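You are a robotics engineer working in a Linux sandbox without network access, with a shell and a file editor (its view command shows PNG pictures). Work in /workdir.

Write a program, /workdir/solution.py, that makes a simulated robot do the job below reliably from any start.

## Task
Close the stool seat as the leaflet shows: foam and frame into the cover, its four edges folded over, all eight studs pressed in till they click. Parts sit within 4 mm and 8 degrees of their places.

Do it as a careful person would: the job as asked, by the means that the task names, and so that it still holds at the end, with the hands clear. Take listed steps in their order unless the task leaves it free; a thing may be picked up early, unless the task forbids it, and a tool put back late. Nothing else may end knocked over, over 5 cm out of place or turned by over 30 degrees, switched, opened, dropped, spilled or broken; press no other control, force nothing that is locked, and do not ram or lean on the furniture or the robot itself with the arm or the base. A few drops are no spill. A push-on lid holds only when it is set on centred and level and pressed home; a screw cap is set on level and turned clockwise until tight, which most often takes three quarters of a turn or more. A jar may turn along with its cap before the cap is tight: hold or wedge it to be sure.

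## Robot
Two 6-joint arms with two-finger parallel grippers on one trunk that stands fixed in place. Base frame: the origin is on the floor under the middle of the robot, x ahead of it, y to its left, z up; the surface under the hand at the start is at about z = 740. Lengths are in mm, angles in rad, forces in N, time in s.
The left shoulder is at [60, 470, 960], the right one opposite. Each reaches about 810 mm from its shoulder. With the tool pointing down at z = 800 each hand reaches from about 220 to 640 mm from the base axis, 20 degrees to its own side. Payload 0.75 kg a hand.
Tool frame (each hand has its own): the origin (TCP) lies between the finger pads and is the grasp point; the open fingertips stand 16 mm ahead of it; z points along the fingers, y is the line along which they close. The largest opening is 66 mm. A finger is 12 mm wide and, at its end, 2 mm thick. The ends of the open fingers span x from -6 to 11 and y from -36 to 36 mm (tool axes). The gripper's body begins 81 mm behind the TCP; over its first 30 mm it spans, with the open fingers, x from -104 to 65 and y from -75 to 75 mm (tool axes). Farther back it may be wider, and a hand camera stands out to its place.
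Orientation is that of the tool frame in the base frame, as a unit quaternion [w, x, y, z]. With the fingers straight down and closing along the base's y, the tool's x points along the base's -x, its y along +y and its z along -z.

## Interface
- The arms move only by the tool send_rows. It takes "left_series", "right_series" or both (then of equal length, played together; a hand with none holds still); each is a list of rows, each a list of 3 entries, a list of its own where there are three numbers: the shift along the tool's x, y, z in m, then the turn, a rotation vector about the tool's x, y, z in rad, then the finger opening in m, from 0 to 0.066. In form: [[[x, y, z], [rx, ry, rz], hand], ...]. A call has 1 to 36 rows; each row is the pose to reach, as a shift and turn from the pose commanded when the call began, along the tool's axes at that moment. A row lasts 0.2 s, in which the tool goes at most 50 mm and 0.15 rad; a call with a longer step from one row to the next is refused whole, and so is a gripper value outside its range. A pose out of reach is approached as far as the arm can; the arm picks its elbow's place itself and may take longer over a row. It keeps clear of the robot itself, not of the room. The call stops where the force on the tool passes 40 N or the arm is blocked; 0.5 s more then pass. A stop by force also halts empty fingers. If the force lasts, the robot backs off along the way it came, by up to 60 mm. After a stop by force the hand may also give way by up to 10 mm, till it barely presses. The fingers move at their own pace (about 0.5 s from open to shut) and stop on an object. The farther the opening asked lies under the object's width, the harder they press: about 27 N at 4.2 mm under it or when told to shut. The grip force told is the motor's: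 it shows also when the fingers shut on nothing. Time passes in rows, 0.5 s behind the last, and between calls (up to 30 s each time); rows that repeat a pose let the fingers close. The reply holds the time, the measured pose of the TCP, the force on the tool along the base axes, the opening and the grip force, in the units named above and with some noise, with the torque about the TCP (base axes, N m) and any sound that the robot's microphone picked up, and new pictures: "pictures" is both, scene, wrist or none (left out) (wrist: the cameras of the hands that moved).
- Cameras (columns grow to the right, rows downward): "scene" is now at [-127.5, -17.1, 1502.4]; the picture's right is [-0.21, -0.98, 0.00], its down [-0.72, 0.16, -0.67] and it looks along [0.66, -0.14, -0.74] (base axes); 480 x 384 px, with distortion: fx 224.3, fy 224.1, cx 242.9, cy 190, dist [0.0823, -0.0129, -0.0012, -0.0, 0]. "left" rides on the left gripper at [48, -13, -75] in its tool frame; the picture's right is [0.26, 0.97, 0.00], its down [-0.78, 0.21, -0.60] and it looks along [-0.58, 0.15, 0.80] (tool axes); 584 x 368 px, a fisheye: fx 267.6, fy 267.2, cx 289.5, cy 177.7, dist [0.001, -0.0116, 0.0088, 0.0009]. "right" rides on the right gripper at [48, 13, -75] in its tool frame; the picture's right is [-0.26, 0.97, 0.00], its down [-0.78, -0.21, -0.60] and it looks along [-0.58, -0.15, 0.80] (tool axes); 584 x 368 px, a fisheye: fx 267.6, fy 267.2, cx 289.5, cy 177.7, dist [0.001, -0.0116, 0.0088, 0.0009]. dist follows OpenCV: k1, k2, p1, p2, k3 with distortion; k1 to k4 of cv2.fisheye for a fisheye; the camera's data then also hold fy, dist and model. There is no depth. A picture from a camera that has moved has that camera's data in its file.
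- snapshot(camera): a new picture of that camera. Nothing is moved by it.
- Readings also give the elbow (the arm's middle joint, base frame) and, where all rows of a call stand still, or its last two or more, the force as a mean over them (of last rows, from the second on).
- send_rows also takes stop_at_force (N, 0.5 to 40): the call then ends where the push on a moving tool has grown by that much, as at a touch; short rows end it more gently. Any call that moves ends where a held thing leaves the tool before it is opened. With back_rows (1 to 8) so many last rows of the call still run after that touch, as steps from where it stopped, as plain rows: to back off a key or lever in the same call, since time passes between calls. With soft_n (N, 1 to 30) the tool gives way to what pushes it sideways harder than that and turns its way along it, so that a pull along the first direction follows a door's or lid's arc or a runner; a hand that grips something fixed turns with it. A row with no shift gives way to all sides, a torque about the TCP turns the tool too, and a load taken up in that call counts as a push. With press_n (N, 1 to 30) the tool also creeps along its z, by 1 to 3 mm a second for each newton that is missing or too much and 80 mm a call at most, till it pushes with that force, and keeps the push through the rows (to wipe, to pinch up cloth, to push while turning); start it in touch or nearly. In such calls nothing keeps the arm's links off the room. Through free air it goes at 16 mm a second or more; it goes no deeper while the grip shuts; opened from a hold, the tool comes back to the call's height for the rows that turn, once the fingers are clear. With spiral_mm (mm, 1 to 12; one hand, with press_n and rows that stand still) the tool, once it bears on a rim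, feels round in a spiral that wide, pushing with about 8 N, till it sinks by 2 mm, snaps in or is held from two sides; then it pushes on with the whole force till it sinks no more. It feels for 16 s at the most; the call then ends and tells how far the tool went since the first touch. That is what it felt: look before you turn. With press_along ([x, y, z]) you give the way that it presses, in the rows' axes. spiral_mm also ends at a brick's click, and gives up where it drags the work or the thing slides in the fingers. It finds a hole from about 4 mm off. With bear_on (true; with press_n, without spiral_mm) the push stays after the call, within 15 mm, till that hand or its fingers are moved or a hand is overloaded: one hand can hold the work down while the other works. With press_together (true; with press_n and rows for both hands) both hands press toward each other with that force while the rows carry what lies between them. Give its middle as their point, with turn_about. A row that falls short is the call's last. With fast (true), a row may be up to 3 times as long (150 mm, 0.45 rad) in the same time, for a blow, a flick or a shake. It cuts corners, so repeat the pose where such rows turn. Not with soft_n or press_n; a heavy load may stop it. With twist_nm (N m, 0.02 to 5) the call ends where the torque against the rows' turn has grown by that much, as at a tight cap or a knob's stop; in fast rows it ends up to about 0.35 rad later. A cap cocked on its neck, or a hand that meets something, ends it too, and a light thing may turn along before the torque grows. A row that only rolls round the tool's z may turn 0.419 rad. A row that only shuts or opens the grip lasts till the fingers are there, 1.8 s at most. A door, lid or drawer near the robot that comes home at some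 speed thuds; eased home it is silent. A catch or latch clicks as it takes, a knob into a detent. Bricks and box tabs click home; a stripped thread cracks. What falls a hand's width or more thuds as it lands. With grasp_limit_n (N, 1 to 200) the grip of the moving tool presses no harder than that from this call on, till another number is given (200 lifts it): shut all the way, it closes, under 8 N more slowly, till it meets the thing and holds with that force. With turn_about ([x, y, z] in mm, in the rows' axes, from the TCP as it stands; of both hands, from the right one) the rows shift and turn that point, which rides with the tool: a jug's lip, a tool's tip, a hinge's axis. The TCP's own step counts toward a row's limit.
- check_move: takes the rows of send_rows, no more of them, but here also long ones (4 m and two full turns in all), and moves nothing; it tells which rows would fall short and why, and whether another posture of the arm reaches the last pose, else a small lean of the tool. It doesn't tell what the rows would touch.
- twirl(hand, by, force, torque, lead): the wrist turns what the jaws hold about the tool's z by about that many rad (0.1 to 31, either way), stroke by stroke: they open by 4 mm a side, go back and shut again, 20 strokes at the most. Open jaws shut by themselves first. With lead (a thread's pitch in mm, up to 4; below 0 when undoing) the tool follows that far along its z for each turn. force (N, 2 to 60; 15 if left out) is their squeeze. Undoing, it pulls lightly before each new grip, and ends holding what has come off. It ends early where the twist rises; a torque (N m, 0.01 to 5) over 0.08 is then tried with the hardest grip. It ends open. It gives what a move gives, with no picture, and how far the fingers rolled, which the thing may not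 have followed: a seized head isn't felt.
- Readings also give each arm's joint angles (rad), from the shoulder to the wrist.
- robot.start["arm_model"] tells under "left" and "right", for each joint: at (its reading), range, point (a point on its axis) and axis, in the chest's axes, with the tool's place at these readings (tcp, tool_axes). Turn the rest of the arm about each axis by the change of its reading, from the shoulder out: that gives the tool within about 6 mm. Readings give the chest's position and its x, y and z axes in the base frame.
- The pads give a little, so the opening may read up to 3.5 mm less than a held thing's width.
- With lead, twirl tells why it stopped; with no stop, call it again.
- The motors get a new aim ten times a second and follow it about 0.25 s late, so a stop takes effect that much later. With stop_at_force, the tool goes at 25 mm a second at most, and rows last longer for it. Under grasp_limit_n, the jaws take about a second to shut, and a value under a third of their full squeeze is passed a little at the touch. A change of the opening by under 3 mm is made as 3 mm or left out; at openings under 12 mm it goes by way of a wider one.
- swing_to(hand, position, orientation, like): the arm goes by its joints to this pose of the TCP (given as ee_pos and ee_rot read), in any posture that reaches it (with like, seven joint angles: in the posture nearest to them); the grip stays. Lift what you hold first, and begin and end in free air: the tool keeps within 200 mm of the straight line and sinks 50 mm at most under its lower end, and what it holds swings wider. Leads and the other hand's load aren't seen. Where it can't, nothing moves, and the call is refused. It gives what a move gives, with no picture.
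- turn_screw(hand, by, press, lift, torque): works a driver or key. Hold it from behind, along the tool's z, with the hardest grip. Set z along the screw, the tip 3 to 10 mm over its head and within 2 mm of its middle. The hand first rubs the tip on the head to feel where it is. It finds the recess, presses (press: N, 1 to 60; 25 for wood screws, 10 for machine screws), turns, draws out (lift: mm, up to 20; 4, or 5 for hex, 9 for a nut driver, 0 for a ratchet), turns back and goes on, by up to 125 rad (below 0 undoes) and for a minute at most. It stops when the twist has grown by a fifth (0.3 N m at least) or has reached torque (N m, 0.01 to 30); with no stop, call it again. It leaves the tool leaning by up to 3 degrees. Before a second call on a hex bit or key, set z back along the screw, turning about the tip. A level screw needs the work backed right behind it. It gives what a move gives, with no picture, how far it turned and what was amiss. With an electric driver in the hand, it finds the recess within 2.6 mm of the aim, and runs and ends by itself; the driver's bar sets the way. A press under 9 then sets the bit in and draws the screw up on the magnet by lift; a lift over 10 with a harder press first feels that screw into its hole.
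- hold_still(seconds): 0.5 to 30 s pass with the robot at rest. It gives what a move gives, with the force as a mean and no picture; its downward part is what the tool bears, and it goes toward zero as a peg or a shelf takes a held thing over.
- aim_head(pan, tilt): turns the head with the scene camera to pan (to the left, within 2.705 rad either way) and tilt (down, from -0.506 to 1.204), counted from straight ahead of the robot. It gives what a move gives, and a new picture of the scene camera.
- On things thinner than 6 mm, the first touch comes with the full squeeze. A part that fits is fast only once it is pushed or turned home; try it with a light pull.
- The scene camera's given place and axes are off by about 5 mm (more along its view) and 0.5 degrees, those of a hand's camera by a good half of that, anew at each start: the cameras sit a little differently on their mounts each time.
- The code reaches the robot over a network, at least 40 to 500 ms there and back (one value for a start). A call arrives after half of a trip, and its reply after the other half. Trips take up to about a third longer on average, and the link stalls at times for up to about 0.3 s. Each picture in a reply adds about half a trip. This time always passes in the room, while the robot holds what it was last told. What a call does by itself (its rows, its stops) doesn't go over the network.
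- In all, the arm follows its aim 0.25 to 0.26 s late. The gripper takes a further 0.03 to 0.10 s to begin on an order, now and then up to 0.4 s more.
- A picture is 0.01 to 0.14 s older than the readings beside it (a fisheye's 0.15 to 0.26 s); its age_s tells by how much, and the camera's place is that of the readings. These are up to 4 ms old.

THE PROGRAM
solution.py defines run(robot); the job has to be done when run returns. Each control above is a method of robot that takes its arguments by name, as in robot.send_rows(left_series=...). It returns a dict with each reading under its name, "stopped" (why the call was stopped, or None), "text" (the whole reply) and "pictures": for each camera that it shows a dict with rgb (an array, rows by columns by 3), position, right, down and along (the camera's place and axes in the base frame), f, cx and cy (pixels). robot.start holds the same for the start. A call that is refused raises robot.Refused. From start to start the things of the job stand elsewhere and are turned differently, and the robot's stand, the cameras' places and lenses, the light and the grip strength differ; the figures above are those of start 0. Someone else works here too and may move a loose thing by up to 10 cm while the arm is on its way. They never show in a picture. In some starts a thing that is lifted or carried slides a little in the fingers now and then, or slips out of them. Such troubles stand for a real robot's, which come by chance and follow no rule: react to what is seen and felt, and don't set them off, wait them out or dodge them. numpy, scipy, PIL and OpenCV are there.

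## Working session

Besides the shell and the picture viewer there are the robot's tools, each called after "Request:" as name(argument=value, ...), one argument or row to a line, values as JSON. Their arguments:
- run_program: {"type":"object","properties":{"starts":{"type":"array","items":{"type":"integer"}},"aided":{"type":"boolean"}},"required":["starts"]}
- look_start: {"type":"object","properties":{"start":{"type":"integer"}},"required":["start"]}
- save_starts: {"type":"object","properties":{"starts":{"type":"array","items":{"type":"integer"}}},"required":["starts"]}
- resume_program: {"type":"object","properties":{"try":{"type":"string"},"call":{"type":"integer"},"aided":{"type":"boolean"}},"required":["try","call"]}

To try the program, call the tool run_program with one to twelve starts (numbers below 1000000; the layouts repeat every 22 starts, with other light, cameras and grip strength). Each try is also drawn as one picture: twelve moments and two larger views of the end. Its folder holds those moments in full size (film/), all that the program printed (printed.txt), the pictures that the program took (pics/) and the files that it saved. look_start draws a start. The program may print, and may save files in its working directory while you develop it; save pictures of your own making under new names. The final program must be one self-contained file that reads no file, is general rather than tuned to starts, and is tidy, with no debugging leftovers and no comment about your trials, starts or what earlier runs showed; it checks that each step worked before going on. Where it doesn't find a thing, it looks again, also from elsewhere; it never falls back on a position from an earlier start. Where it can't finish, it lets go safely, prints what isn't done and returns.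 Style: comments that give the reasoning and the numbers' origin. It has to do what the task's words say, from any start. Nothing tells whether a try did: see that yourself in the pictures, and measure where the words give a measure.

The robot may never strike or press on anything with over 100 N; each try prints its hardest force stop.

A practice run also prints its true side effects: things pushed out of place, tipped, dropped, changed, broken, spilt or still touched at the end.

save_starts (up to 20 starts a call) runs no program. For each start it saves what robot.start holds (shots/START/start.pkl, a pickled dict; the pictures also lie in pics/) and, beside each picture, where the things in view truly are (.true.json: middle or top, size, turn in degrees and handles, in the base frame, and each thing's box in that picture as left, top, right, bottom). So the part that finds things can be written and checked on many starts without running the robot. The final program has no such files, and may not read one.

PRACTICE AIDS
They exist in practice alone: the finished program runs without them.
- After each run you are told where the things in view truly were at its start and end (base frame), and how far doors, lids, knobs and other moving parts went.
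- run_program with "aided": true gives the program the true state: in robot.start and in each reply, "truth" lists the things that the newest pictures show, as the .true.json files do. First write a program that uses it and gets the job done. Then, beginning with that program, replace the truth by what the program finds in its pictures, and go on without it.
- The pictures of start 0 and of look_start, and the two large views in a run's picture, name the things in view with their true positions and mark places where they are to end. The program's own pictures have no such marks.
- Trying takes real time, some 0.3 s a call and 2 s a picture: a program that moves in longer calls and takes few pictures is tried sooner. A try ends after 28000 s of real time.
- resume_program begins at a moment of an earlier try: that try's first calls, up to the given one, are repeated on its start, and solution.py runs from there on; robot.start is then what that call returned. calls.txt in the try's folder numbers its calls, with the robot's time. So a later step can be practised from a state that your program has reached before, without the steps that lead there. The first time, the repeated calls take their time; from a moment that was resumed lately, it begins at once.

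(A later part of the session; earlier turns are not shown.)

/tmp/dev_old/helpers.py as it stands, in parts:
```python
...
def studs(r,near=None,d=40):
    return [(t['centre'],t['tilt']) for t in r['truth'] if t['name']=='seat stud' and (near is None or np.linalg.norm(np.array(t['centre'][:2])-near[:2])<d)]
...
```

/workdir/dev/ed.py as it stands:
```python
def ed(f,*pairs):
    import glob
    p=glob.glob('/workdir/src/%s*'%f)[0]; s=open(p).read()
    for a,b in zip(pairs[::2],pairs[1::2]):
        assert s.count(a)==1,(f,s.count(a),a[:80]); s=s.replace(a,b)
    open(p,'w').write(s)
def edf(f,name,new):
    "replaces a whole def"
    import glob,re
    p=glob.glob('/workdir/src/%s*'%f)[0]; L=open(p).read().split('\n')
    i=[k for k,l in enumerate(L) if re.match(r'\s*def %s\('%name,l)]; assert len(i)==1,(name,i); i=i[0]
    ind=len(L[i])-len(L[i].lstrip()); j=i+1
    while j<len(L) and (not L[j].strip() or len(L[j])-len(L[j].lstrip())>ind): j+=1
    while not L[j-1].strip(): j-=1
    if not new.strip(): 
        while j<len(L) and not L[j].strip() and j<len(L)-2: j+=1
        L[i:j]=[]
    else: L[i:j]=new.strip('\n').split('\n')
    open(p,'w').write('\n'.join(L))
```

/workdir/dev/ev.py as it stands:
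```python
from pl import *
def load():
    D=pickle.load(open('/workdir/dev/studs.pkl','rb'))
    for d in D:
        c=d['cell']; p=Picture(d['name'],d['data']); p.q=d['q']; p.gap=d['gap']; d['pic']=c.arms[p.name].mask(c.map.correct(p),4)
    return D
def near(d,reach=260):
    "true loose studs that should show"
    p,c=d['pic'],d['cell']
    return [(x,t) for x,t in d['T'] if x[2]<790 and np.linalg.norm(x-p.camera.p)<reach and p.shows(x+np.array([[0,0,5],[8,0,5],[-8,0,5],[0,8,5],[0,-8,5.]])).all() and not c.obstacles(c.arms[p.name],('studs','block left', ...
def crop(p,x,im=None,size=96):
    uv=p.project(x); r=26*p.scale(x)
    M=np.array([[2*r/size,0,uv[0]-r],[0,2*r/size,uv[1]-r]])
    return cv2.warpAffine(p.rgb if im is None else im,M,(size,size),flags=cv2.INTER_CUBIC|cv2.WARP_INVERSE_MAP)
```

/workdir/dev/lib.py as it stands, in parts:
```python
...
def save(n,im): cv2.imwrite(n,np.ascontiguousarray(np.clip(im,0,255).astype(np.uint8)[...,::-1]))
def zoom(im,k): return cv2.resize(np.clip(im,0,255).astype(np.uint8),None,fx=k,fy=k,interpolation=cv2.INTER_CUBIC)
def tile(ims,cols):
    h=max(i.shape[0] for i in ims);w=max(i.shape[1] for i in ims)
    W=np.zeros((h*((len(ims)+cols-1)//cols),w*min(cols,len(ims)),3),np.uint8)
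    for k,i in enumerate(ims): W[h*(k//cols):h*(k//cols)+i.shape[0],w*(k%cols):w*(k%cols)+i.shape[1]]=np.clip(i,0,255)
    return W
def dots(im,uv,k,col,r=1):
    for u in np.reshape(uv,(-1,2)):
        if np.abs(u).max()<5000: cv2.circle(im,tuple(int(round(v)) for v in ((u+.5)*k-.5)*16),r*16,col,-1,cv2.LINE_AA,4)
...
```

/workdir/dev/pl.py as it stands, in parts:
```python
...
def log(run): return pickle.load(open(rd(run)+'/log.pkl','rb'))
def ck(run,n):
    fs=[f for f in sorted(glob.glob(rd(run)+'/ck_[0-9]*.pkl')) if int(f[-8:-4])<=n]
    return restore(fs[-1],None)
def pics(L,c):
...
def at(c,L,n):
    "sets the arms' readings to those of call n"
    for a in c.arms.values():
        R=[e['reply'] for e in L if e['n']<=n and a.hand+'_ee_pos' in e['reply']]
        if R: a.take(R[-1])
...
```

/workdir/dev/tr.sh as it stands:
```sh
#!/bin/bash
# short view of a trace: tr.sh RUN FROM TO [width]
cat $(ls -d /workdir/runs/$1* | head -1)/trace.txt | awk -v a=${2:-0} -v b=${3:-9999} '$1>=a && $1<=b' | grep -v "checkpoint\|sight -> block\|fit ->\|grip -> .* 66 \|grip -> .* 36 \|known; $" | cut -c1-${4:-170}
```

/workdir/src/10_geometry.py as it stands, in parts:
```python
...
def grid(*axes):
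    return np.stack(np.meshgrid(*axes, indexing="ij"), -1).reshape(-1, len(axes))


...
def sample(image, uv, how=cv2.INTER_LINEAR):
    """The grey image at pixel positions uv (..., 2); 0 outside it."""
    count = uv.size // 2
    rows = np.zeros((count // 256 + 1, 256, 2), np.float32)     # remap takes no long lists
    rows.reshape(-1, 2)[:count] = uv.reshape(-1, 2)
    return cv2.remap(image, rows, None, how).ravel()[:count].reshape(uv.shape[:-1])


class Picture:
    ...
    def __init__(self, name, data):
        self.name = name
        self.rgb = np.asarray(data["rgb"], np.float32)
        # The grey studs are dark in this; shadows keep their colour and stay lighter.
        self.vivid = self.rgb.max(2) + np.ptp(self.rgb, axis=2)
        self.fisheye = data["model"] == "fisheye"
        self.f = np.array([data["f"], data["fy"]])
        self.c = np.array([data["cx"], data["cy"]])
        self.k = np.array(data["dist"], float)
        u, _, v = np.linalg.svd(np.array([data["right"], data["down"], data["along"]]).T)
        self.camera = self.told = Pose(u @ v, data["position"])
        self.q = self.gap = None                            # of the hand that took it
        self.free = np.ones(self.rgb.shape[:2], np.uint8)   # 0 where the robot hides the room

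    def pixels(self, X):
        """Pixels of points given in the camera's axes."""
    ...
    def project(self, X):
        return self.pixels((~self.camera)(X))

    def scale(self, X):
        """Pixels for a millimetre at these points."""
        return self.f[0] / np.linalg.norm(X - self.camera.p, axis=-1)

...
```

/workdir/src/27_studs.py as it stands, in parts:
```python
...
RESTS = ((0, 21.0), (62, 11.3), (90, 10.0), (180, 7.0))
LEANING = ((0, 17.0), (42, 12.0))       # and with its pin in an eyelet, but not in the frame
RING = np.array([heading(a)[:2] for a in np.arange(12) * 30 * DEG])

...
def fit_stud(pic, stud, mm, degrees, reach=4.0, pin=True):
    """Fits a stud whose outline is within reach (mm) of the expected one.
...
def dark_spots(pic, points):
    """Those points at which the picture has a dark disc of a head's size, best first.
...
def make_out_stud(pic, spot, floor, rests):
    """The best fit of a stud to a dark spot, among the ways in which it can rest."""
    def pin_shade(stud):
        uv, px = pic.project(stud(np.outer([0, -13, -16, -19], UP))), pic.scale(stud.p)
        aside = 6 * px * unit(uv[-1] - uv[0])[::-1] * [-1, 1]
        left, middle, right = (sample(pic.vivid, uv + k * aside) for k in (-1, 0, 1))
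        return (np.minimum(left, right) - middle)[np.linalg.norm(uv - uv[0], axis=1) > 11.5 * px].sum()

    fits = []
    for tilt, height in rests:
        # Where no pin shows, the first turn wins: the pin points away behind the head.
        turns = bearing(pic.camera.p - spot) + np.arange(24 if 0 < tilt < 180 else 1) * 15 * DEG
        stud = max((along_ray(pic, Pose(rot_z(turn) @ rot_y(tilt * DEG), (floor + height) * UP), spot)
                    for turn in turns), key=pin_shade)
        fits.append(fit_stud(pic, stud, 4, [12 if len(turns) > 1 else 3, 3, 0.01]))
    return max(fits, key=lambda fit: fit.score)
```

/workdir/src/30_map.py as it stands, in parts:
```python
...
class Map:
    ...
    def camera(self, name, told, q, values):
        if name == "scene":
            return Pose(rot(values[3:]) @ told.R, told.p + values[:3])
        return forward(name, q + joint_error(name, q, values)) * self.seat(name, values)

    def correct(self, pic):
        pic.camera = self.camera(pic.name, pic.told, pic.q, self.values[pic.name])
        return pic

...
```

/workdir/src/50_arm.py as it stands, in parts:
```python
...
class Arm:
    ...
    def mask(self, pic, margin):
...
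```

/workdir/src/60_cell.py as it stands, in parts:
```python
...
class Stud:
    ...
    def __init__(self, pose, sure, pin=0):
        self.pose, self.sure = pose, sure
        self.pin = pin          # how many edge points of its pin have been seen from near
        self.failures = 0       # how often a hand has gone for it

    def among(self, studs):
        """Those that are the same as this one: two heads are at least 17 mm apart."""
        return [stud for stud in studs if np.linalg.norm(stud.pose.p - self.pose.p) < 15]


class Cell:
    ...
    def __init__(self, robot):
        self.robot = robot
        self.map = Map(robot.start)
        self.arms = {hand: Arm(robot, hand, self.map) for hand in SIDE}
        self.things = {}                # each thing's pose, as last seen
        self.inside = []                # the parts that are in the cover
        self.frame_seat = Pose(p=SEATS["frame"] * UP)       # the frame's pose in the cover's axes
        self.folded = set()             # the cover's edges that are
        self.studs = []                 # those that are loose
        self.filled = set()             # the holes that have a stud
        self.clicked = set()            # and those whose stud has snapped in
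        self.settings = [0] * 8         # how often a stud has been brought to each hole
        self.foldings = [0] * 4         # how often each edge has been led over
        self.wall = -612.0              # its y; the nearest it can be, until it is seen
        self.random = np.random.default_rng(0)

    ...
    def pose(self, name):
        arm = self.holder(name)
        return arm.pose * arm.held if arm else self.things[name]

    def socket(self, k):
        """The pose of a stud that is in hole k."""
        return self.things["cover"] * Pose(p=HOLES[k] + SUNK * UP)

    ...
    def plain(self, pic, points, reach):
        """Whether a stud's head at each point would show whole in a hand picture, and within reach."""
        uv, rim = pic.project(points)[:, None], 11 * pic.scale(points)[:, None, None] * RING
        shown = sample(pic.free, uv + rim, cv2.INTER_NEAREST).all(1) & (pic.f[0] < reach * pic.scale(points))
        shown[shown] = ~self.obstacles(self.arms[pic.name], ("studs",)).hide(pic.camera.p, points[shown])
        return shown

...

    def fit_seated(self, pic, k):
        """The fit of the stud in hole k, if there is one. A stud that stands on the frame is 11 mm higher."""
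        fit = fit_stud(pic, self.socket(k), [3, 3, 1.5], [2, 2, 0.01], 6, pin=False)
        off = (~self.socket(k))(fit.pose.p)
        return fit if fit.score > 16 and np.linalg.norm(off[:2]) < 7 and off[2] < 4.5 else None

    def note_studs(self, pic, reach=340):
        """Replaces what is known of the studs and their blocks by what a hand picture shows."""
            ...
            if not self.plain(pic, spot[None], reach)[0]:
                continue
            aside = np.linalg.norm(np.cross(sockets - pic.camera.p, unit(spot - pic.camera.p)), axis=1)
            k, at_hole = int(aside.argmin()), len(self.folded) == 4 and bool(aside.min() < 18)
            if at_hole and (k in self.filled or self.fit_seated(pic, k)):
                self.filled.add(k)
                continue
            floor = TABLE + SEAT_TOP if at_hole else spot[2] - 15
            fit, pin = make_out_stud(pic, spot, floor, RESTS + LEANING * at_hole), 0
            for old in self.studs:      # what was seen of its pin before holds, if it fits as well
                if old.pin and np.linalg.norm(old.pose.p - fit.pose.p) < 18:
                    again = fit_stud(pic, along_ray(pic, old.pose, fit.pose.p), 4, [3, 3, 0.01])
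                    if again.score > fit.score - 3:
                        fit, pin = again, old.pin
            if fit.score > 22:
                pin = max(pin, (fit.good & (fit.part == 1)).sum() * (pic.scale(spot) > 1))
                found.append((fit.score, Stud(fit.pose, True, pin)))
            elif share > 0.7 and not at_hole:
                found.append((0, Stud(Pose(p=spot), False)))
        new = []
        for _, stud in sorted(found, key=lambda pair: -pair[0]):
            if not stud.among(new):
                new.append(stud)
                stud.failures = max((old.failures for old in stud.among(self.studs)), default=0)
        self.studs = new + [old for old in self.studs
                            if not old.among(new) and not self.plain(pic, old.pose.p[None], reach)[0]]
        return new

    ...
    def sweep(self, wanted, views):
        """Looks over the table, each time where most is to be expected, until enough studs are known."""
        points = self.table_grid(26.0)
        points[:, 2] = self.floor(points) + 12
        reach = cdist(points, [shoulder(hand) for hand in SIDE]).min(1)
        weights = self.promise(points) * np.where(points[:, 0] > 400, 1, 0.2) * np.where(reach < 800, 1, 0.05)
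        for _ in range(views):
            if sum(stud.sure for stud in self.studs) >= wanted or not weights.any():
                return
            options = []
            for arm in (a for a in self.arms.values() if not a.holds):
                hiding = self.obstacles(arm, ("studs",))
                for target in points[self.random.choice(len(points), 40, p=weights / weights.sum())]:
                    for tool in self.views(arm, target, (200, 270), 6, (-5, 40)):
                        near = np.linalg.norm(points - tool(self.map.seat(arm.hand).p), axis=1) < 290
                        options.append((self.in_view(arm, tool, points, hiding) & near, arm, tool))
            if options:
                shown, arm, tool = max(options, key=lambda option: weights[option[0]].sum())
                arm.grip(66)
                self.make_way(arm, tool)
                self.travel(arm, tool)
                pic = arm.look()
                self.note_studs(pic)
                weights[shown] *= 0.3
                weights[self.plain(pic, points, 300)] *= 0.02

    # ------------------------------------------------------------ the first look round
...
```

View /workdir/view/a.png

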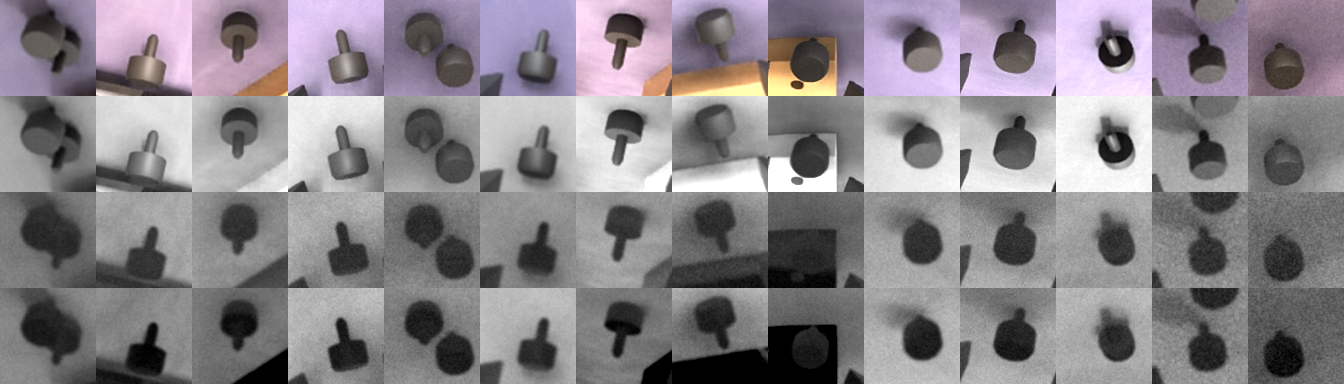

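```bash
cd /workdir/dev; ls ../runs | tail -12; cat > t3.py <<'E'
from ev import *
rows=[[] for _ in range(5)]
for run,ns in (('056_*_19',(407,549,561,569,578,362)),('056_*_9',(229,394)),('056_*_5',(245,508))):
    try: L=log(run)
    except Exception as e: print(e); continue
    ps=pics(L,None)
    for n in ns:
        c=ck(run,n); at(c,L,n); p=c.arms[ps[n].name].mask(c.map.correct(ps[n]),4)
        T=[(np.array(t['centre']),t['tilt']) for t in p.truth if t.get('name')=='seat stud']
        x,t=min(T,key=lambda e:np.linalg.norm(e[0]-p.camera.p))
        print(run,n,x,t,np.linalg.norm(x-p.camera.p))
        R,G,B=np.moveaxis(cv2.GaussianBlur(p.rgb,(0,0),0.7),2,0)
        ch=(R+B)/2-G
        for row,im in zip(rows,(p.rgb*1.6,p.vivid*1.3,ch*6+40,ch/(G+15)*500+40,np.log((R+8)*(B+8)/(G+8)**2)*300+40)):
            row.append(crop(p,x,im if im.ndim==3 else np.dstack([im]*3),128))
save('/workdir/view/a.png',tile(sum(rows,[]),len(rows[0])))
E
python3 t3.py
```

```text
051_start3
052_start3
053_start3
054_start3
055_start0
055_start1
056_start1
056_start19
056_start5
056_start6
056_start8
056_start9
list index out of range
list index out of range
list index out of rangeTraceback (most recent call last):
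  File "/workdir/dev/t3.py", line 16, in <module>
    save('/workdir/view/a.png',tile(sum(rows,[]),len(rows[0])))
                               ~~~~^^^^^^^^^^^^^^^^^^^^^^^^^^^
  File "/workdir/dev/lib.py", line 8, in tile
    h=max(i.shape[0] for i in ims);w=max(i.shape[1] for i in ims)
ValueError: max() iterable argument is empty
```

```bash
cd /workdir/dev; sed -i "s/056_\*_/056_start/g" t3.py; python3 t3.py
```

```text
056_start19 407 [370. 344. 750.] 90 166.91379810558684
056_start19 549 [370. 344. 750.] 90 162.88980918949113
056_start19 561 [370. 344. 750.] 90 165.118386543804
056_start19 569 [370. 344. 750.] 90 187.73204145001176
056_start19 578 [313. 120. 807.] 0 79.08666325074786
056_start19 362 [471.  72. 807.] 0 99.22534254110066
056_start9 229 [572. 327. 762.] 3 122.55577020004526
056_start9 394 [572. 327. 762.] 3 158.04520392678836
056_start5 245 [458. 125. 807.] 0 101.79066716845367
056_start5 508 [504.  79. 807.] 0 99.27823037543587
```

View /workdir/view/a.png

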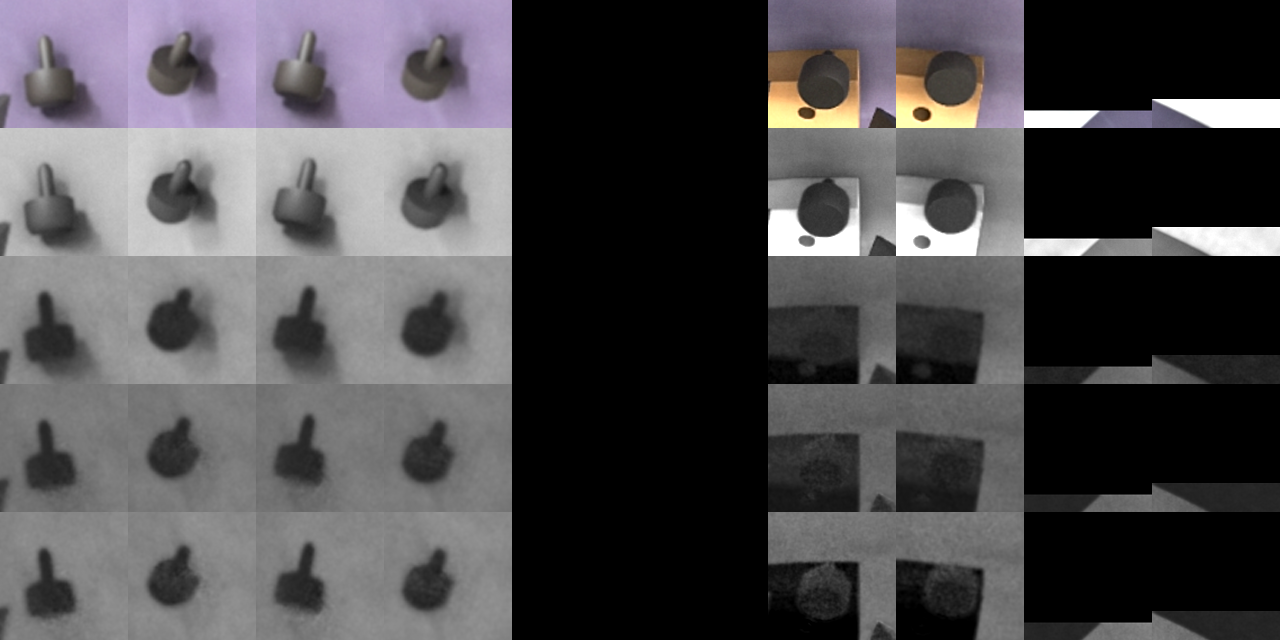

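```bash
cd /workdir/dev; nproc; free -g | head -2; for s in 1 6 8; do echo == $s; grep -n "TROUBLE\|make_room\|draw_cover" ../runs/056_start$s/trace.txt | cut -c1-150 | head -40; done
```

```text
2
               total        used        free      shared  buff/cache   available
Mem:               3           0           3           0           0           3
== 1
44:  65     draw_cover [403.   0. 740.]
88: 143   draw_cover [403.   0. 740.]
99: 159   draw_cover [364.   0. 740.]
116: 199   draw_cover [364.   0. 740.]
127: 213   draw_cover [364.   0. 740.]
289: 468     TROUBLE in see_stud a stud is not where it was
299: 476       TROUBLE in see_stud a stud is not where it was
345: 513   TROUBLE in take_stud no loose stud is to be seen
370: 553 draw_cover [364.   0. 740.]
382: 583   TROUBLE in see_seated a stud is not in its hole
392: 593     TROUBLE in see_stud a stud is not where it was
441: 634       TROUBLE in see_stud a stud is not where it was
492: 673   TROUBLE in take_stud no loose stud is to be seen
539: 710   TROUBLE in take_stud no loose stud is to be seen
587: 750       TROUBLE in see_stud a stud is not where it was
632: 788   TROUBLE in take_stud no loose stud is to be seen
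678: 827   TROUBLE in take_stud no loose stud is to be seen
724: 865   TROUBLE in take_stud no loose stud is to be seen
727: 870 draw_cover [364.   0. 740.]
736: 887   TROUBLE in see_seated a stud is not in its hole
746: 897     TROUBLE in see_stud a stud is not where it was
756: 904       TROUBLE in see_stud a stud is not where it was
785: 928     make_room stud(430.8 78.1 793.2 y-2.5 t89.4) sure=True pin=15
786: 928       draw_cover [ 337. -130.  740.]
796: 967   TROUBLE in take_stud no grip takes a stud
802: 970     make_room stud(430.8 78.1 793.2 y-2.5 t89.4) sure=True pin=15
803: 970       draw_cover [ 337. -200.  740.]
812: 994     TROUBLE in see_stud a stud is not where it was
859:1037       TROUBLE in see_stud a stud is not where it was
904:1073   TROUBLE in take_stud no loose stud is to be seen
951:1110   TROUBLE in take_stud no loose stud is to be seen
978:1129       TROUBLE in see_stud a stud is not where it was
== 6
40:  67     draw_cover [403.   0. 740.]
85: 140   draw_cover [403.   0. 740.]
96: 154   draw_cover [364.   0. 740.]
113: 192   draw_cover [364.   0. 740.]
124: 206   draw_cover [364.   0. 740.]
269: 438     TROUBLE in see_stud a stud is not where it was
320: 513 draw_cover [364.   0. 740.]
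329: 530   TROUBLE in see_seated a stud is not in its hole
339: 540     TROUBLE in see_stud a stud is not where it was
348: 547       TROUBLE in see_stud a stud is not where it was
389: 581     make_room stud(356.2 51.9 798.5 y87.8 t89.1) sure=True pin=15
390: 581       draw_cover [337.   0. 740.]
399: 606     TROUBLE in see_stud a stud is not where it was
409: 614       TROUBLE in see_stud a stud is not where it was
420: 620       TROUBLE in see_stud a stud is not where it was
464: 660     TROUBLE in see_stud a stud is not where it was
474: 668       TROUBLE in see_stud a stud is not where it was
484: 674       TROUBLE in see_stud a stud is not where it was
487: 678 draw_cover [364.   0. 740.]
490: 678 TROUBLE in press_stud the frame's rail is out of reach
493: 681 draw_cover [364.   0. 740.]
496: 681 TROUBLE in press_stud the frame's rail is out of reach
== 8
44:  62     draw_cover [403.   0. 740.]
91: 155   draw_cover [403.   0. 740.]
105: 179   draw_cover [364.   0. 740.]
119: 205   draw_cover [364.   0. 740.]
130: 220   draw_cover [364.   0. 740.]
278: 474       TROUBLE in see_stud a stud is not where it was
289: 481       TROUBLE in see_stud a stud is not where it was
304: 490       TROUBLE in see_stud a stud is not where it was
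322: 502     TROUBLE in see_stud a stud is not where it was
406: 603 draw_cover [364.   0. 740.]
424: 657 draw_cover [364.   0. 740.]
437: 688 draw_cover [364.   0. 740.]
450: 721 draw_cover [364.   0. 740.]
459: 737   TROUBLE in see_seated a stud is not in its hole
469: 747     TROUBLE in see_stud a stud is not where it was
518: 787       TROUBLE in see_stud a stud is not where it was
527: 796       TROUBLE in see_stud a stud is not where it was
573: 834   TROUBLE in take_stud no loose stud is to be seen
596: 854     make_room stud(307.2 -79.8 799.0 y-82.7 t89.1) sure=True pin=9
597: 854       draw_cover [337. -60. 740.]
606: 880     TROUBLE in see_stud a stud is not where it was
650: 918   TROUBLE in take_stud no loose stud is to be seen
688: 955     TROUBLE in see_stud a stud is not where it was
737: 995       TROUBLE in see_stud a stud is not where it was
740:1001 draw_cover [364.   0. 740.]
761:1050 draw_cover [364.   0. 740.]
770:1061 draw_cover [364.   0. 740.]
777:1069 draw_cover [364.   0. 740.]
785:1081 draw_cover [364.   0. 740.]
792:1090 draw_cover [364.   0. 740.]
```

```bash
cd /workdir/dev; cat > t3.py <<'E'
from ev import *
ims=[]
for run,ns in (('056_start1',(583,887,593)),('056_start6',(530,540)),('056_start8',(737,))):
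    L=log(run); ps=pics(L,None)
    for n in ns:
        c=ck(run,n); at(c,L,n); p=c.arms[ps[n].name].mask(c.map.correct(ps[n]),4)
        im=zoom(p.rgb,1)
        for k in range(8): dots(im,p.project(c.socket(k).p),1,(0,255,0),2)
        cv2.putText(im,run+' %d'%n,(3,14),0,.5,(255,255,0)); ims.append(im)
save('/workdir/view/a.png',tile(ims,3))
E
python3 t3.py; ./tr.sh 056_start1 545 600; ./tr.sh 056_start6 510 545;  ./tr.sh 056_start6 578 606;./tr.sh 056_start6 675 690
```

```text
 550   lower -> True 0.2@6.1/0.0 0.6@3.8/0.0 0.8@1.7/0.0 0.8@1.1/0.0 1.8@-1.4/0.0 0.7@-3.0/0.0 0.4@-2.8/0.0 1.0@-5.1/0.4 1.8@-7.1/0.9 2.0@-8.2/2.2 0.9@-11.8/1.5 0.4@-13.2
 553   see_seated -> [266.13 -65.72 821.18]T(264 -64 807 t0)
 553 draw_cover [364.   0. 740.]
 556   sight -> cover n164/280 s0.94 (370.1 2.1 740.9 y89.5 t0.2)T(366 6 764 y-90 t0)
 566   locate -> cover(363.2 2.6 740.1 y90.2 t0.0)T(359 7 764 y-89 t0)
 566 press_stud 0
 566   clamp right (44.4 99.0 67.4 y0.0 t150.0)
 569     sight -> cover n102/280 s0.78 (361.9 3.3 739.2 y90.5 t0.8)T(359 7 764 y-89 t0)
 572     grip -> right 0 53.3 at [263.87  57.97 794.84] F[-2.7 -3.8  5.7]
 581   grip -> left 0 0.0 at [326.25 441.19 995.64] F[ 2.1  0.5 -0.5]
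 583     note_studs -> 1 known; (262 72 821 t3 p4)
 583   TROUBLE in see_seated a stud is not in its hole
 583 recover
 590   locate -> cover(364.7 4.2 740.1 y89.7 t0.0)T(359 9 764 y-89 t0)
 590 set_stud
 590   take_stud
 593     TROUBLE in see_stud a stud is not where it was
 593 recover
 597   locate -> cover(364.7 4.2 740.1 y89.7 t0.0)T(359 9 764 y-89 t0)
 597 set_stud
 597   take_stud
 597     sweep 1 14
 510   lower -> True 1.7@4.6/0.0 0.8@4.0/0.0 0.5@2.0/0.0 0.8@1.1/0.0 1.2@1.0/0.0 1.3@-1.7/0.0 1.6@-5.0/0.0 1.0@-5.8/-0.3 0.8@-7.1/0.1 0.3@-8.8/0.8 0.4@-12.4/-0.1 0.7@-13.
 513   see_seated -> [261.62 -91.75 821.34]T(271 -93 807 t0)
 513 draw_cover [364.   0. 740.]
 513 press_stud 0
 513   clamp right (44.4 99.0 67.4 y0.0 t150.0)
 517     sight -> cover n114/280 s0.88 (364.3 -24.7 739.1 y89.4 t0.5)T(375 -26 764 y-91 t0)
 520     grip -> right 0 52.8 at [267.42  31.93 793.56] F[ 0.6 -0.5  8.8]
 528   grip -> left 0 0.0 at [323.56 439.51 997.67] F[ 2.1 -0.3  2.5]
 530     note_studs -> 1 known; (267 47 822 t4 p2)
 530   TROUBLE in see_seated a stud is not in its hole
 530 recover
 537   locate -> cover(369.0 -23.4 740.3 y88.5 t0.0)T(375 -24 764 y-92 t0)
 537 set_stud
 537   take_stud
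 540       note_studs -> 2 known; ?(312 50 801 t0 p0) ?(292 44 823 t0 p0)
 540     TROUBLE in see_stud a stud is not where it was
 540 recover
 544   locate -> cover(368.9 -23.4 740.3 y88.4 t0.0)T(375 -24 764 y-92 t0)
 544 set_stud
 544   take_stud
 544     study stud(312.0 50.0 801.0 y0.0 t0.0) sure=False pin=0
 581       note_studs -> 3 known; (356 52 799 t89 p15) ?(294 48 823 t0 p0) ?(312 52 801 t0 p0)
 581     make_room stud(356.2 51.9 798.5 y87.8 t89.1) sure=True pin=15
 581       draw_cover [337.   0. 740.]
 584         sight -> cover n154/280 s0.88 (365.9 -23.1 740.8 y88.4 t0.2)T(375 -24 764 y-92 t0)
 594         locate -> cover(337.1 -22.3 740.3 y88.6 t0.0)T(344 -23 764 y-92 t0)
 596         sight -> cover n111/280 s0.97 (334.0 -21.9 740.3 y88.8 t0.3)T(344 -23 764 y-92 t0)
 603         locate -> cover(338.9 -0.6 740.3 y89.1 t0.0)T(346 -1 764 y-91 t0)
 606     TROUBLE in see_stud a stud is not where it was
 606 recover
 678   locate -> cover(338.9 -0.6 740.3 y89.1 t0.0)T(346 -1 764 y-91 t0)
 678 draw_cover [364.   0. 740.]
 678 press_stud 0
 678 TROUBLE in press_stud the frame's rail is out of reach
 678 recover
 681   locate -> cover(338.9 -0.6 740.3 y89.1 t0.0)T(346 -1 764 y-91 t0)
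 681 draw_cover [364.   0. 740.]
 681 press_stud 0
 681 TROUBLE in press_stud the frame's rail is out of reach
```

View /workdir/view/a.png

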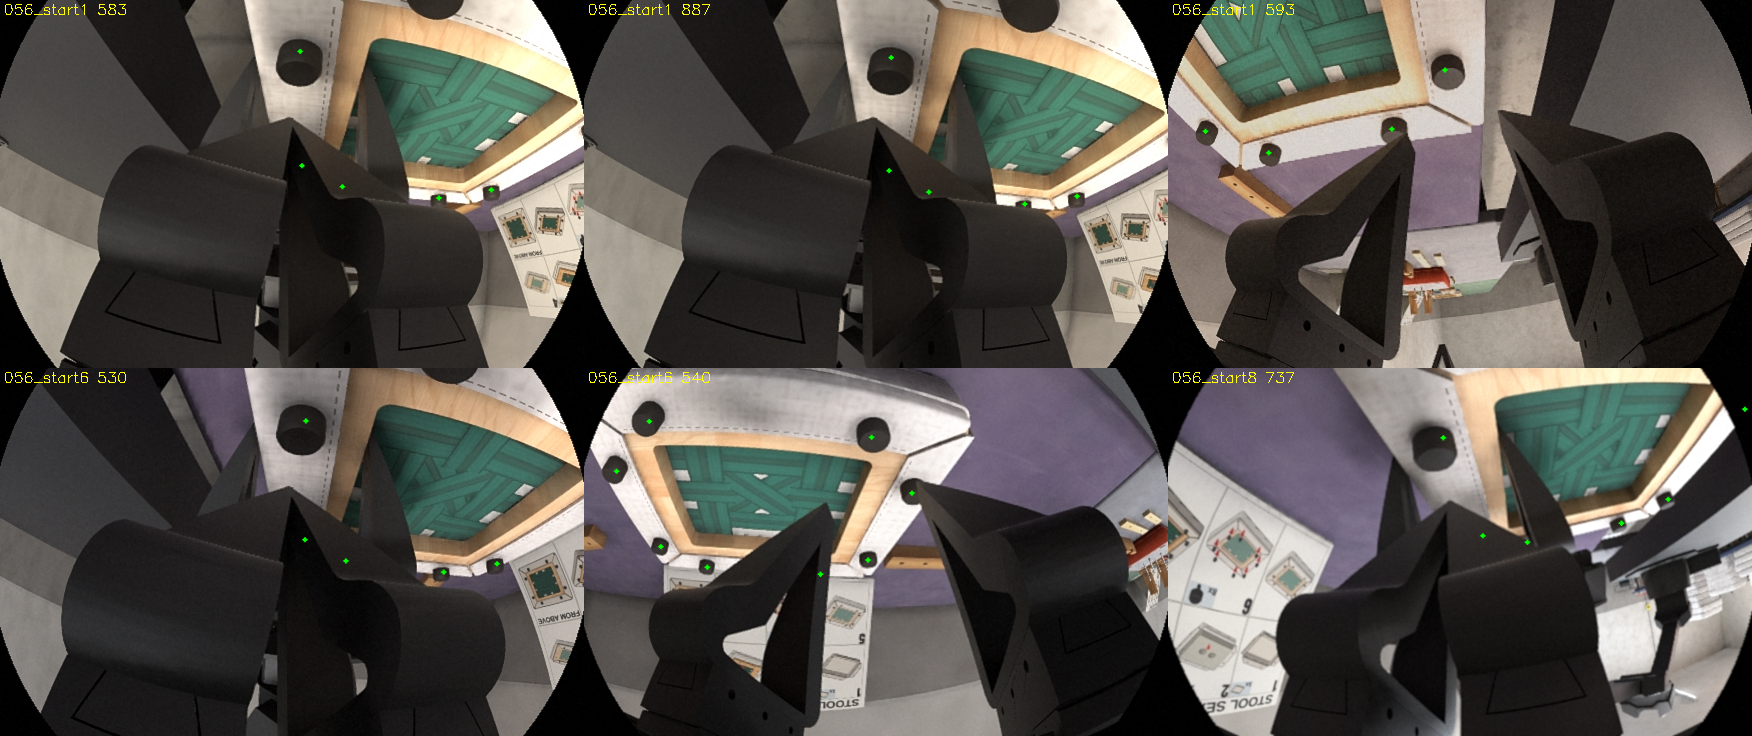

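```bash
cd /workdir/dev; cat > t3.py <<'E'
from ev import *
D=load(); import collections
S=collections.defaultdict(list)
for d in D:
    p=d['pic']; R,G,B=np.moveaxis(cv2.GaussianBlur(p.rgb,(0,0),0.7),2,0); tint=((R+B)/2-G)/(G+15)
    fing=np.median(tint[250:340,150:220]); 
    for x,t in near(d,220):
        if x[2]>758: continue
        pts=grid(x[0]+np.arange(-14,14,2.),x[1]+np.arange(-14,14,2.),[x[2]+2])
        sp=next(dark_spots(p,pts),None)
        if sp is None: S[d['run'],d['name']].append([np.nan]*5); continue
        uv=p.project(sp[0]); px=p.scale(sp[0])
        ins=np.vstack([uv+r*px*RING for r in (2,4,6)]); out=uv+15*px*RING
        S[d['run'],d['name']].append([fing,np.median(sample(tint,ins)),np.median(sample(tint,out)),np.std(sample(tint,ins)),np.median(sample(G,out))])
for k,v in S.items():
    v=np.array(v); print(k,len(v),np.isnan(v[:,0]).sum(),np.nanmean(v,0),np.nanstd(v,0))
E
python3 t3.py
```

```text
('053', 'right') 10 0 [  0.02   0.04   0.14   0.02 104.84] [ 0.01  0.04  0.    0.01 18.07]
('053', 'left') 2 0 [-0.    0.01  0.11  0.01 72.66] [0.   0.   0.   0.   0.69]
('055_start0', 'left') 15 5 [ 0.02  0.03  0.14  0.01 94.47] [0.01 0.01 0.01 0.01 9.49]
('055_start0', 'right') 12 0 [ 0.01  0.03  0.14  0.02 85.84] [ 0.    0.03  0.01  0.01 10.61]
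('055_start1', 'left') 6 1 [-0.01  0.02  0.12  0.02 98.77] [ 0.01  0.01  0.    0.01 18.54]
('055_start1', 'right') 5 0 [ 0.02  0.04  0.15  0.02 70.75] [ 0.01  0.02  0.01  0.01 13.88]
('056_start1', 'left') 13 0 [-0.01  0.02  0.11  0.02 90.33] [ 0.    0.01  0.02  0.01 24.77]
('056_start1', 'right') 12 0 [ 0.02  0.05  0.15  0.03 77.14] [ 0.01  0.03  0.01  0.01 15.64]
('056_start5', 'left') 18 0 [-0.    0.    0.13  0.01 68.19] [ 0.02  0.01  0.01  0.01 13.71]
('056_start5', 'right') 10 0 [ 0.01  0.02  0.13  0.02 66.55] [ 0.    0.01  0.01  0.01 11.44]
('056_start6', 'left') 10 0 [ 0.01  0.02  0.14  0.02 78.79] [ 0.    0.01  0.01  0.01 18.83]
('056_start6', 'right') 15 1 [ 0.02  0.03  0.15  0.02 92.99] [ 0.01  0.03  0.01  0.01 19.33]
('056_start8', 'left') 12 0 [  0.02   0.03   0.16   0.01 104.34] [ 0.    0.    0.01  0.   23.97]
('056_start8', 'right') 19 1 [  0.02   0.04   0.14   0.02 102.07] [ 0.01  0.02  0.01  0.01 20.64]
('056_start9', 'right') 10 0 [ 0.02  0.03  0.13  0.02 82.59] [ 0.01  0.03  0.01  0.01 16.39]
('056_start9', 'left') 9 0 [-0.01  0.    0.12  0.01 83.88] [ 0.    0.    0.01  0.   11.83]
('056_start19', 'left') 25 0 [-0.    0.02  0.13  0.01 78.9 ] [ 0.01  0.02  0.02  0.01 13.35]
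('056_start19', 'right') 12 1 [ 0.03  0.03  0.15  0.02 79.42] [ 0.01  0.01  0.01  0.   12.75]
```

```bash
cd /workdir/dev; cat > t3.py <<'E'
from ev import *
import lib
D=load(); import collections,time
def tint(p,c=15,b=0.6):
    R,G,B=np.moveaxis(cv2.GaussianBlur(p.rgb,(0,0),b),2,0); return ((R+B)/2-G)/(G+c)
V={'vivid':lambda p:p.v0,
   't15':lambda p:np.clip(tint(p),-0.02,0.3)*600+80,
   't40':lambda p:np.clip(tint(p,40),-0.02,0.3)*800+80,
   't40+v':lambda p:np.clip(tint(p,40),-0.02,0.3)*600+0.3*p.v0+40,
   't15+v':lambda p:np.clip(tint(p),-0.02,0.3)*500+0.3*p.v0+40,
   't15+v5':lambda p:np.clip(tint(p),-0.02,0.3)*400+0.5*p.v0+20}
S=collections.defaultdict(list); I=[]
for d in D:
    p=d['pic']; p.v0=p.vivid
    for x,t in near(d,250):
        if x[2]>758: continue
        pts=grid(x[0]+np.arange(-14,14,2.),x[1]+np.arange(-14,14,2.),[x[2]+2]); I.append((d['run'],d['n'],x,t,np.linalg.norm(x-p.camera.p)))
        for k,f in V.items():
            p.vivid=f(p).astype(np.float32)
            sp=next(dark_spots(p,pts),None)
            if sp is None: S[k].append([0,0,0,0,t]); continue
            fit=make_out_stud(p,sp[0],TABLE,RESTS)
            S[k].append([sp[1],fit.score,abs(fit.pose.tilt/DEG-t)<20,(fit.good&(fit.part==1)).sum(),t])
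pickle.dump((I,dict(S)),open('/tmp/s.pkl','wb'))
for k,v in S.items():
    v=np.array(v)
    for nm,m in ('all',v[:,4]>=0),('lying',(v[:,4]>20)&(v[:,4]<150)):
        u=v[m]; print('%-8s %-6s'%(k,nm),len(u),'spot %.2f share %.2f score %.1f sure %.2f tilt ok %.2f pin %.1f'%((u[:,0]>0).mean(),u[:,0].mean(),u[:,1].mean(),(u[:,1]>22).mean(),(u[:,2]*(u[:,1]>22)).mean(),u[:,3].mean()))
E
time python3 t3.py
```

```text
vivid    all    227 spot 0.96 share 0.71 score 30.2 sure 0.73 tilt ok 0.71 pin 6.8
vivid    lying  36 spot 0.86 share 0.71 score 22.6 sure 0.50 tilt ok 0.42 pin 7.4
t15      all    227 spot 0.93 share 0.78 score 26.0 sure 0.77 tilt ok 0.65 pin 5.5
t15      lying  36 spot 0.92 share 0.72 score 22.9 sure 0.61 tilt ok 0.56 pin 10.4
t40      all    227 spot 0.94 share 0.81 score 29.1 sure 0.85 tilt ok 0.77 pin 6.0
t40      lying  36 spot 0.94 share 0.77 score 28.0 sure 0.75 tilt ok 0.72 pin 11.1
t40+v    all    227 spot 0.96 share 0.88 score 36.2 sure 0.94 tilt ok 0.91 pin 7.0
t40+v    lying  36 spot 0.94 share 0.84 score 35.8 sure 0.86 tilt ok 0.81 pin 11.5
t15+v    all    227 spot 0.96 share 0.88 score 31.9 sure 0.92 tilt ok 0.87 pin 6.2
t15+v    lying  36 spot 0.94 share 0.83 score 33.0 sure 0.86 tilt ok 0.83 pin 11.3
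t15+v5   all    227 spot 0.97 share 0.90 score 36.0 sure 0.94 tilt ok 0.91 pin 6.8
t15+v5   lying  36 spot 0.94 share 0.85 score 36.1 sure 0.86 tilt ok 0.81 pin 11.4
real	2m31.345s
user	2m25.031s
sys	0m3.986s
```

```bash
cd /workdir/dev; python3 - <<'E'
s=open('t3.py').read()
a=s.index("V={"); b=s.index("S=collections")
s=s[:a]+'''V={'a':lambda p:np.minimum(np.abs(tint(p,30)-0.005),0.15)*550+0.4*p.v0,
   'b':lambda p:np.minimum(np.abs(tint(p,30)-0.005),0.15)*550+0.4*p.v0+30,
   'c':lambda p:np.minimum(np.abs(tint(p,30)-0.005),0.15)*700+0.6*p.v0+20,
   'd':lambda p:np.minimum(np.abs(tint(p,30,0.8)),0.15)*700+0.5*p.v0+20}
'''+s[b:]
open('t3.py','w').write(s)
E
time python3 t3.py
```

```text
a        all    227 spot 0.98 share 0.93 score 36.3 sure 0.94 tilt ok 0.91 pin 7.1
a        lying  36 spot 0.97 share 0.90 score 36.8 sure 0.89 tilt ok 0.83 pin 11.7
b        all    227 spot 0.97 share 0.90 score 36.1 sure 0.94 tilt ok 0.91 pin 7.0
b        lying  36 spot 0.94 share 0.85 score 36.0 sure 0.86 tilt ok 0.81 pin 11.4
c        all    227 spot 0.97 share 0.91 score 36.7 sure 0.94 tilt ok 0.93 pin 7.1
c        lying  36 spot 0.94 share 0.87 score 36.5 sure 0.86 tilt ok 0.81 pin 11.3
d        all    227 spot 0.97 share 0.91 score 37.1 sure 0.94 tilt ok 0.92 pin 7.2
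d        lying  36 spot 0.94 share 0.87 score 36.4 sure 0.86 tilt ok 0.81 pin 11.3
real	1m57.459s
user	1m48.358s
sys	0m4.663s
```

```bash
cd /workdir/dev; python3 - <<'E'
from ed import *
ed('10','''        # The grey studs are dark in this; shadows keep their colour and stay lighter.
        self.vivid = self.rgb.max(2) + np.ptp(self.rgb, axis=2)
''','''        # Brightness plus tint (the table's purple, the webbing's green): the grey studs
        # are dark in this, while their shadows keep the colour of what they fall on.
        red, green, blue = np.moveaxis(cv2.GaussianBlur(self.rgb, (0, 0), 0.7), 2, 0)
        tint = np.minimum(np.abs((red + blue) / 2 - green) / (green + 30), 0.15)
        self.vivid = 0.5 * (self.rgb.max(2) + np.ptp(self.rgb, axis=2)) + 650 * tint
''')
E
cat > t3.py <<'E'
from ev import *
D=load(); ims=[]; n=0
for d in D:
    p=d['pic']
    for x,t in near(d,250):
        pts=grid(x[0]+np.arange(-14,14,2.),x[1]+np.arange(-14,14,2.),[x[2]+2]); n+=1
        sp=next(dark_spots(p,pts),None)
        fit=make_out_stud(p,sp[0],TABLE if x[2]<758 else TABLE+24,RESTS+((0,5.2),)*int(x[2]>758)) if sp else None
        if fit and fit.score>22 and abs(fit.pose.tilt/DEG-t)<20: continue
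        im=zoom(p.rgb*1.5,1)
        if fit: dots(im,p.pixels(fit.points)[fit.good],1,(0,255,0),0)
        a=np.ascontiguousarray(crop(p,x,im,128)); cv2.putText(a,'%s %d t%d'%(d['run'][-2:],d['n'],t),(2,10),0,.4,(255,255,0))
        if fit: cv2.putText(a,'s%.0f t%.0f sh%.2f'%(fit.score,fit.pose.tilt/DEG,sp[1]),(2,122),0,.4,(255,255,0))
        ims.append(a)
print(n,len(ims)); save('/workdir/view/a.png',tile(ims,10))
E
time python3 t3.py
```

```text
233 18
real	0m58.142s
user	0m51.877s
sys	0m4.573s
```

View /workdir/view/a.png

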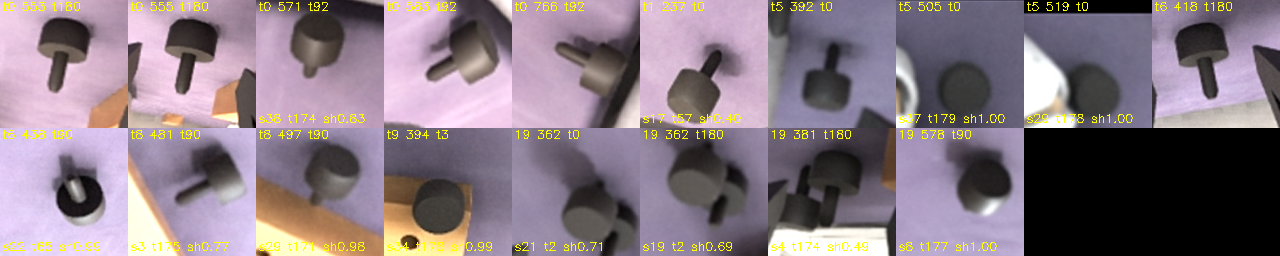

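```bash
cd /workdir/dev; python3 - <<'E'
from ed import *
ed('27','''LEANING = ((0, 17.0), (42, 12.0))       # and with its pin in an eyelet, but not in the frame
''','''LEANING = ((0, 17.0), (42, 12.0))       # with its pin in an eyelet, but not in the frame
IN_BLOCK = ((0, 5.2),)                  # with its pin in one of a block's holes
''',
'''        fits.append(fit_stud(pic, stud, 4, [12 if len(turns) > 1 else 3, 3, 0.01]))
''','''        fits.append(fit_stud(pic, stud, 4, [12 if len(turns) > 1 else 3, 3, 0.01], pin=height > 6))
''')
ed('60','''        self.failures = 0       # how often a hand has gone for it

''','''
''',
'''        self.filled = set()  ''','''        self.sought = []                # the places at which a hand has gone for one
        self.filled = set()  ''',
'''    def fit_seated(self, pic, k):
        """The fit of the stud in hole k, if there is one. A stud that stands on the frame is 11 mm higher."""
        fit = fit_stud(pic, self.socket(k), [3, 3, 1.5], [2, 2, 0.01], 6, pin=False)
        off = (~self.socket(k))(fit.pose.p)
        return fit if fit.score > 16 and np.linalg.norm(off[:2]) < 7 and off[2] < 4.5 else None
''','''    def fit_seated(self, pic, k, raised=0.0):
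        """The fit of the stud in hole k, if there is one. A stud that stands on the frame is 11 mm higher."""
        socket = self.socket(k) + raised * UP
        fit = fit_stud(pic, socket, [3, 3, 1.5], [2, 2, 0.01], 6, pin=False)
        off = (~socket)(fit.pose.p)
        return fit if fit.score > 16 and np.linalg.norm(off[:2]) < 7 and off[2] < 5.5 else None

    def failures(self, stud):
        return sum(np.linalg.norm(place - stud.pose.p) < 15 for place in self.sought)
''',
'''            fit, pin = make_out_stud(pic, spot, floor, RESTS + LEANING * at_hole), 0
''','''            rests = RESTS + LEANING * at_hole + IN_BLOCK * bool(floor == TABLE + SIZES["block"][2])
            fit, pin = make_out_stud(pic, spot, floor, rests), 0
''',
'''                new.append(stud)
                stud.failures = max((old.failures for old in stud.among(self.studs)), default=0)
''','''                new.append(stud)
''',
'''            if sum(stud.sure for stud in self.studs) >= wanted or not weights.any():
''','''            if sum(stud.sure for stud in self.studs) >= min(wanted, len(HOLES) - len(self.filled)):
''',
'''                weights[self.plain(pic, points, 300)] *= 0.02
''','''                weights[self.plain(pic, points, 300)] *= 0.02
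''')
E
cat > t3.py <<'E'
from ev import *
D=load(); ims=[]; import collections; C=collections.Counter(); part=int(sys.argv[1])
for d in D[part::2]:
    p=d['pic']; c=d['cell']; c.sought=[]; new=c.note_studs(p)
    T=d['T']; bad=[]
    for x,t in near(d,250):
        m=[s for s in new if np.linalg.norm((s.pose.p-x)[:2])<20]
        k='missed' if not m else 'sure' if any(s.sure for s in m) else 'unsure'; C[k]+=1
        if k=='missed': bad.append((x,'miss'))
    for s in new:
        if not any(np.linalg.norm((s.pose.p-x)[:2])<22 and x[2]<790 for x,t in T):
            C['false',s.sure]+=1; bad.append((s.pose.p,'S' if s.sure else '?'))
    for x,w in bad:
        a=np.ascontiguousarray(crop(p,x,p.rgb*1.5,100)); cv2.putText(a,'%s %d %s'%(d['run'][-2:],d['n'],w),(2,10),0,.4,(255,255,0)); cv2.putText(a,'z%.0f d%.0f'%(x[2],np.linalg.norm(x-p.camera.p)),(2,96),0,.4,(255,255,0))
        ims.append((w,a))
print(C); pickle.dump(ims,open('/tmp/ims%d.pkl'%part,'wb'))
E
time (python3 t3.py 0 & python3 t3.py 1; wait); cat > t5.py <<'E'
from lib import *
I=sorted(pickle.load(open('/tmp/ims0.pkl','rb'))+pickle.load(open('/tmp/ims1.pkl','rb')),key=lambda e:e[0])
print(len(I)); save('/workdir/view/a.png',tile([a for w,a in I][-112:],16))
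E
python3 t5.py
```

```text
Counter({'sure': 102, ('false', True): 20, 'missed': 4, ('false', False): 4, 'unsure': 4})bash:  8097 Killed                     python3 t3.py 1

real	4m5.234s
user	1m45.426s
sys	0m54.922s
Traceback (most recent call last):
  File "/workdir/dev/t5.py", line 2, in <module>
    I=sorted(pickle.load(open('/tmp/ims0.pkl','rb'))+pickle.load(open('/tmp/ims1.pkl','rb')),key=lambda e:e[0])
                                                                 ~~~~^^^^^^^^^^^^^^^^^^^^^^
FileNotFoundError: [Errno 2] No such file or directory: '/tmp/ims1.pkl'
```

```bash
cd /workdir/dev; python3 - <<'E'
s=open('ev.py').read()
s=s.replace('''def load():
    D=pickle.load(open('/workdir/dev/studs.pkl','rb'))
    for d in D:
''','''def load(part=0,of=1):
    D=pickle.load(open('/workdir/dev/studs.pkl','rb'))[part::of]
    while D:
        d=D.pop(0)
''').replace("c.map.correct(p),4)\n    return D","c.map.correct(p),4)\n        yield d")
open('ev.py','w').write(s)
E
sed -i 's/D=load(); //; s/for d in D\[part::2\]/for d in load(part,2)/' t3.py; time (python3 t3.py 0 & python3 t3.py 1; wait); python3 t5.py
```

```text
Counter({'sure': 102, ('false', True): 20, 'missed': 4, ('false', False): 4, 'unsure': 4})
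Counter({'sure': 112, ('false', True): 10, 'missed': 10, ('false', False): 2, 'unsure': 1})
50
real	1m19.732s
user	2m30.289s
sys	0m3.347s
```

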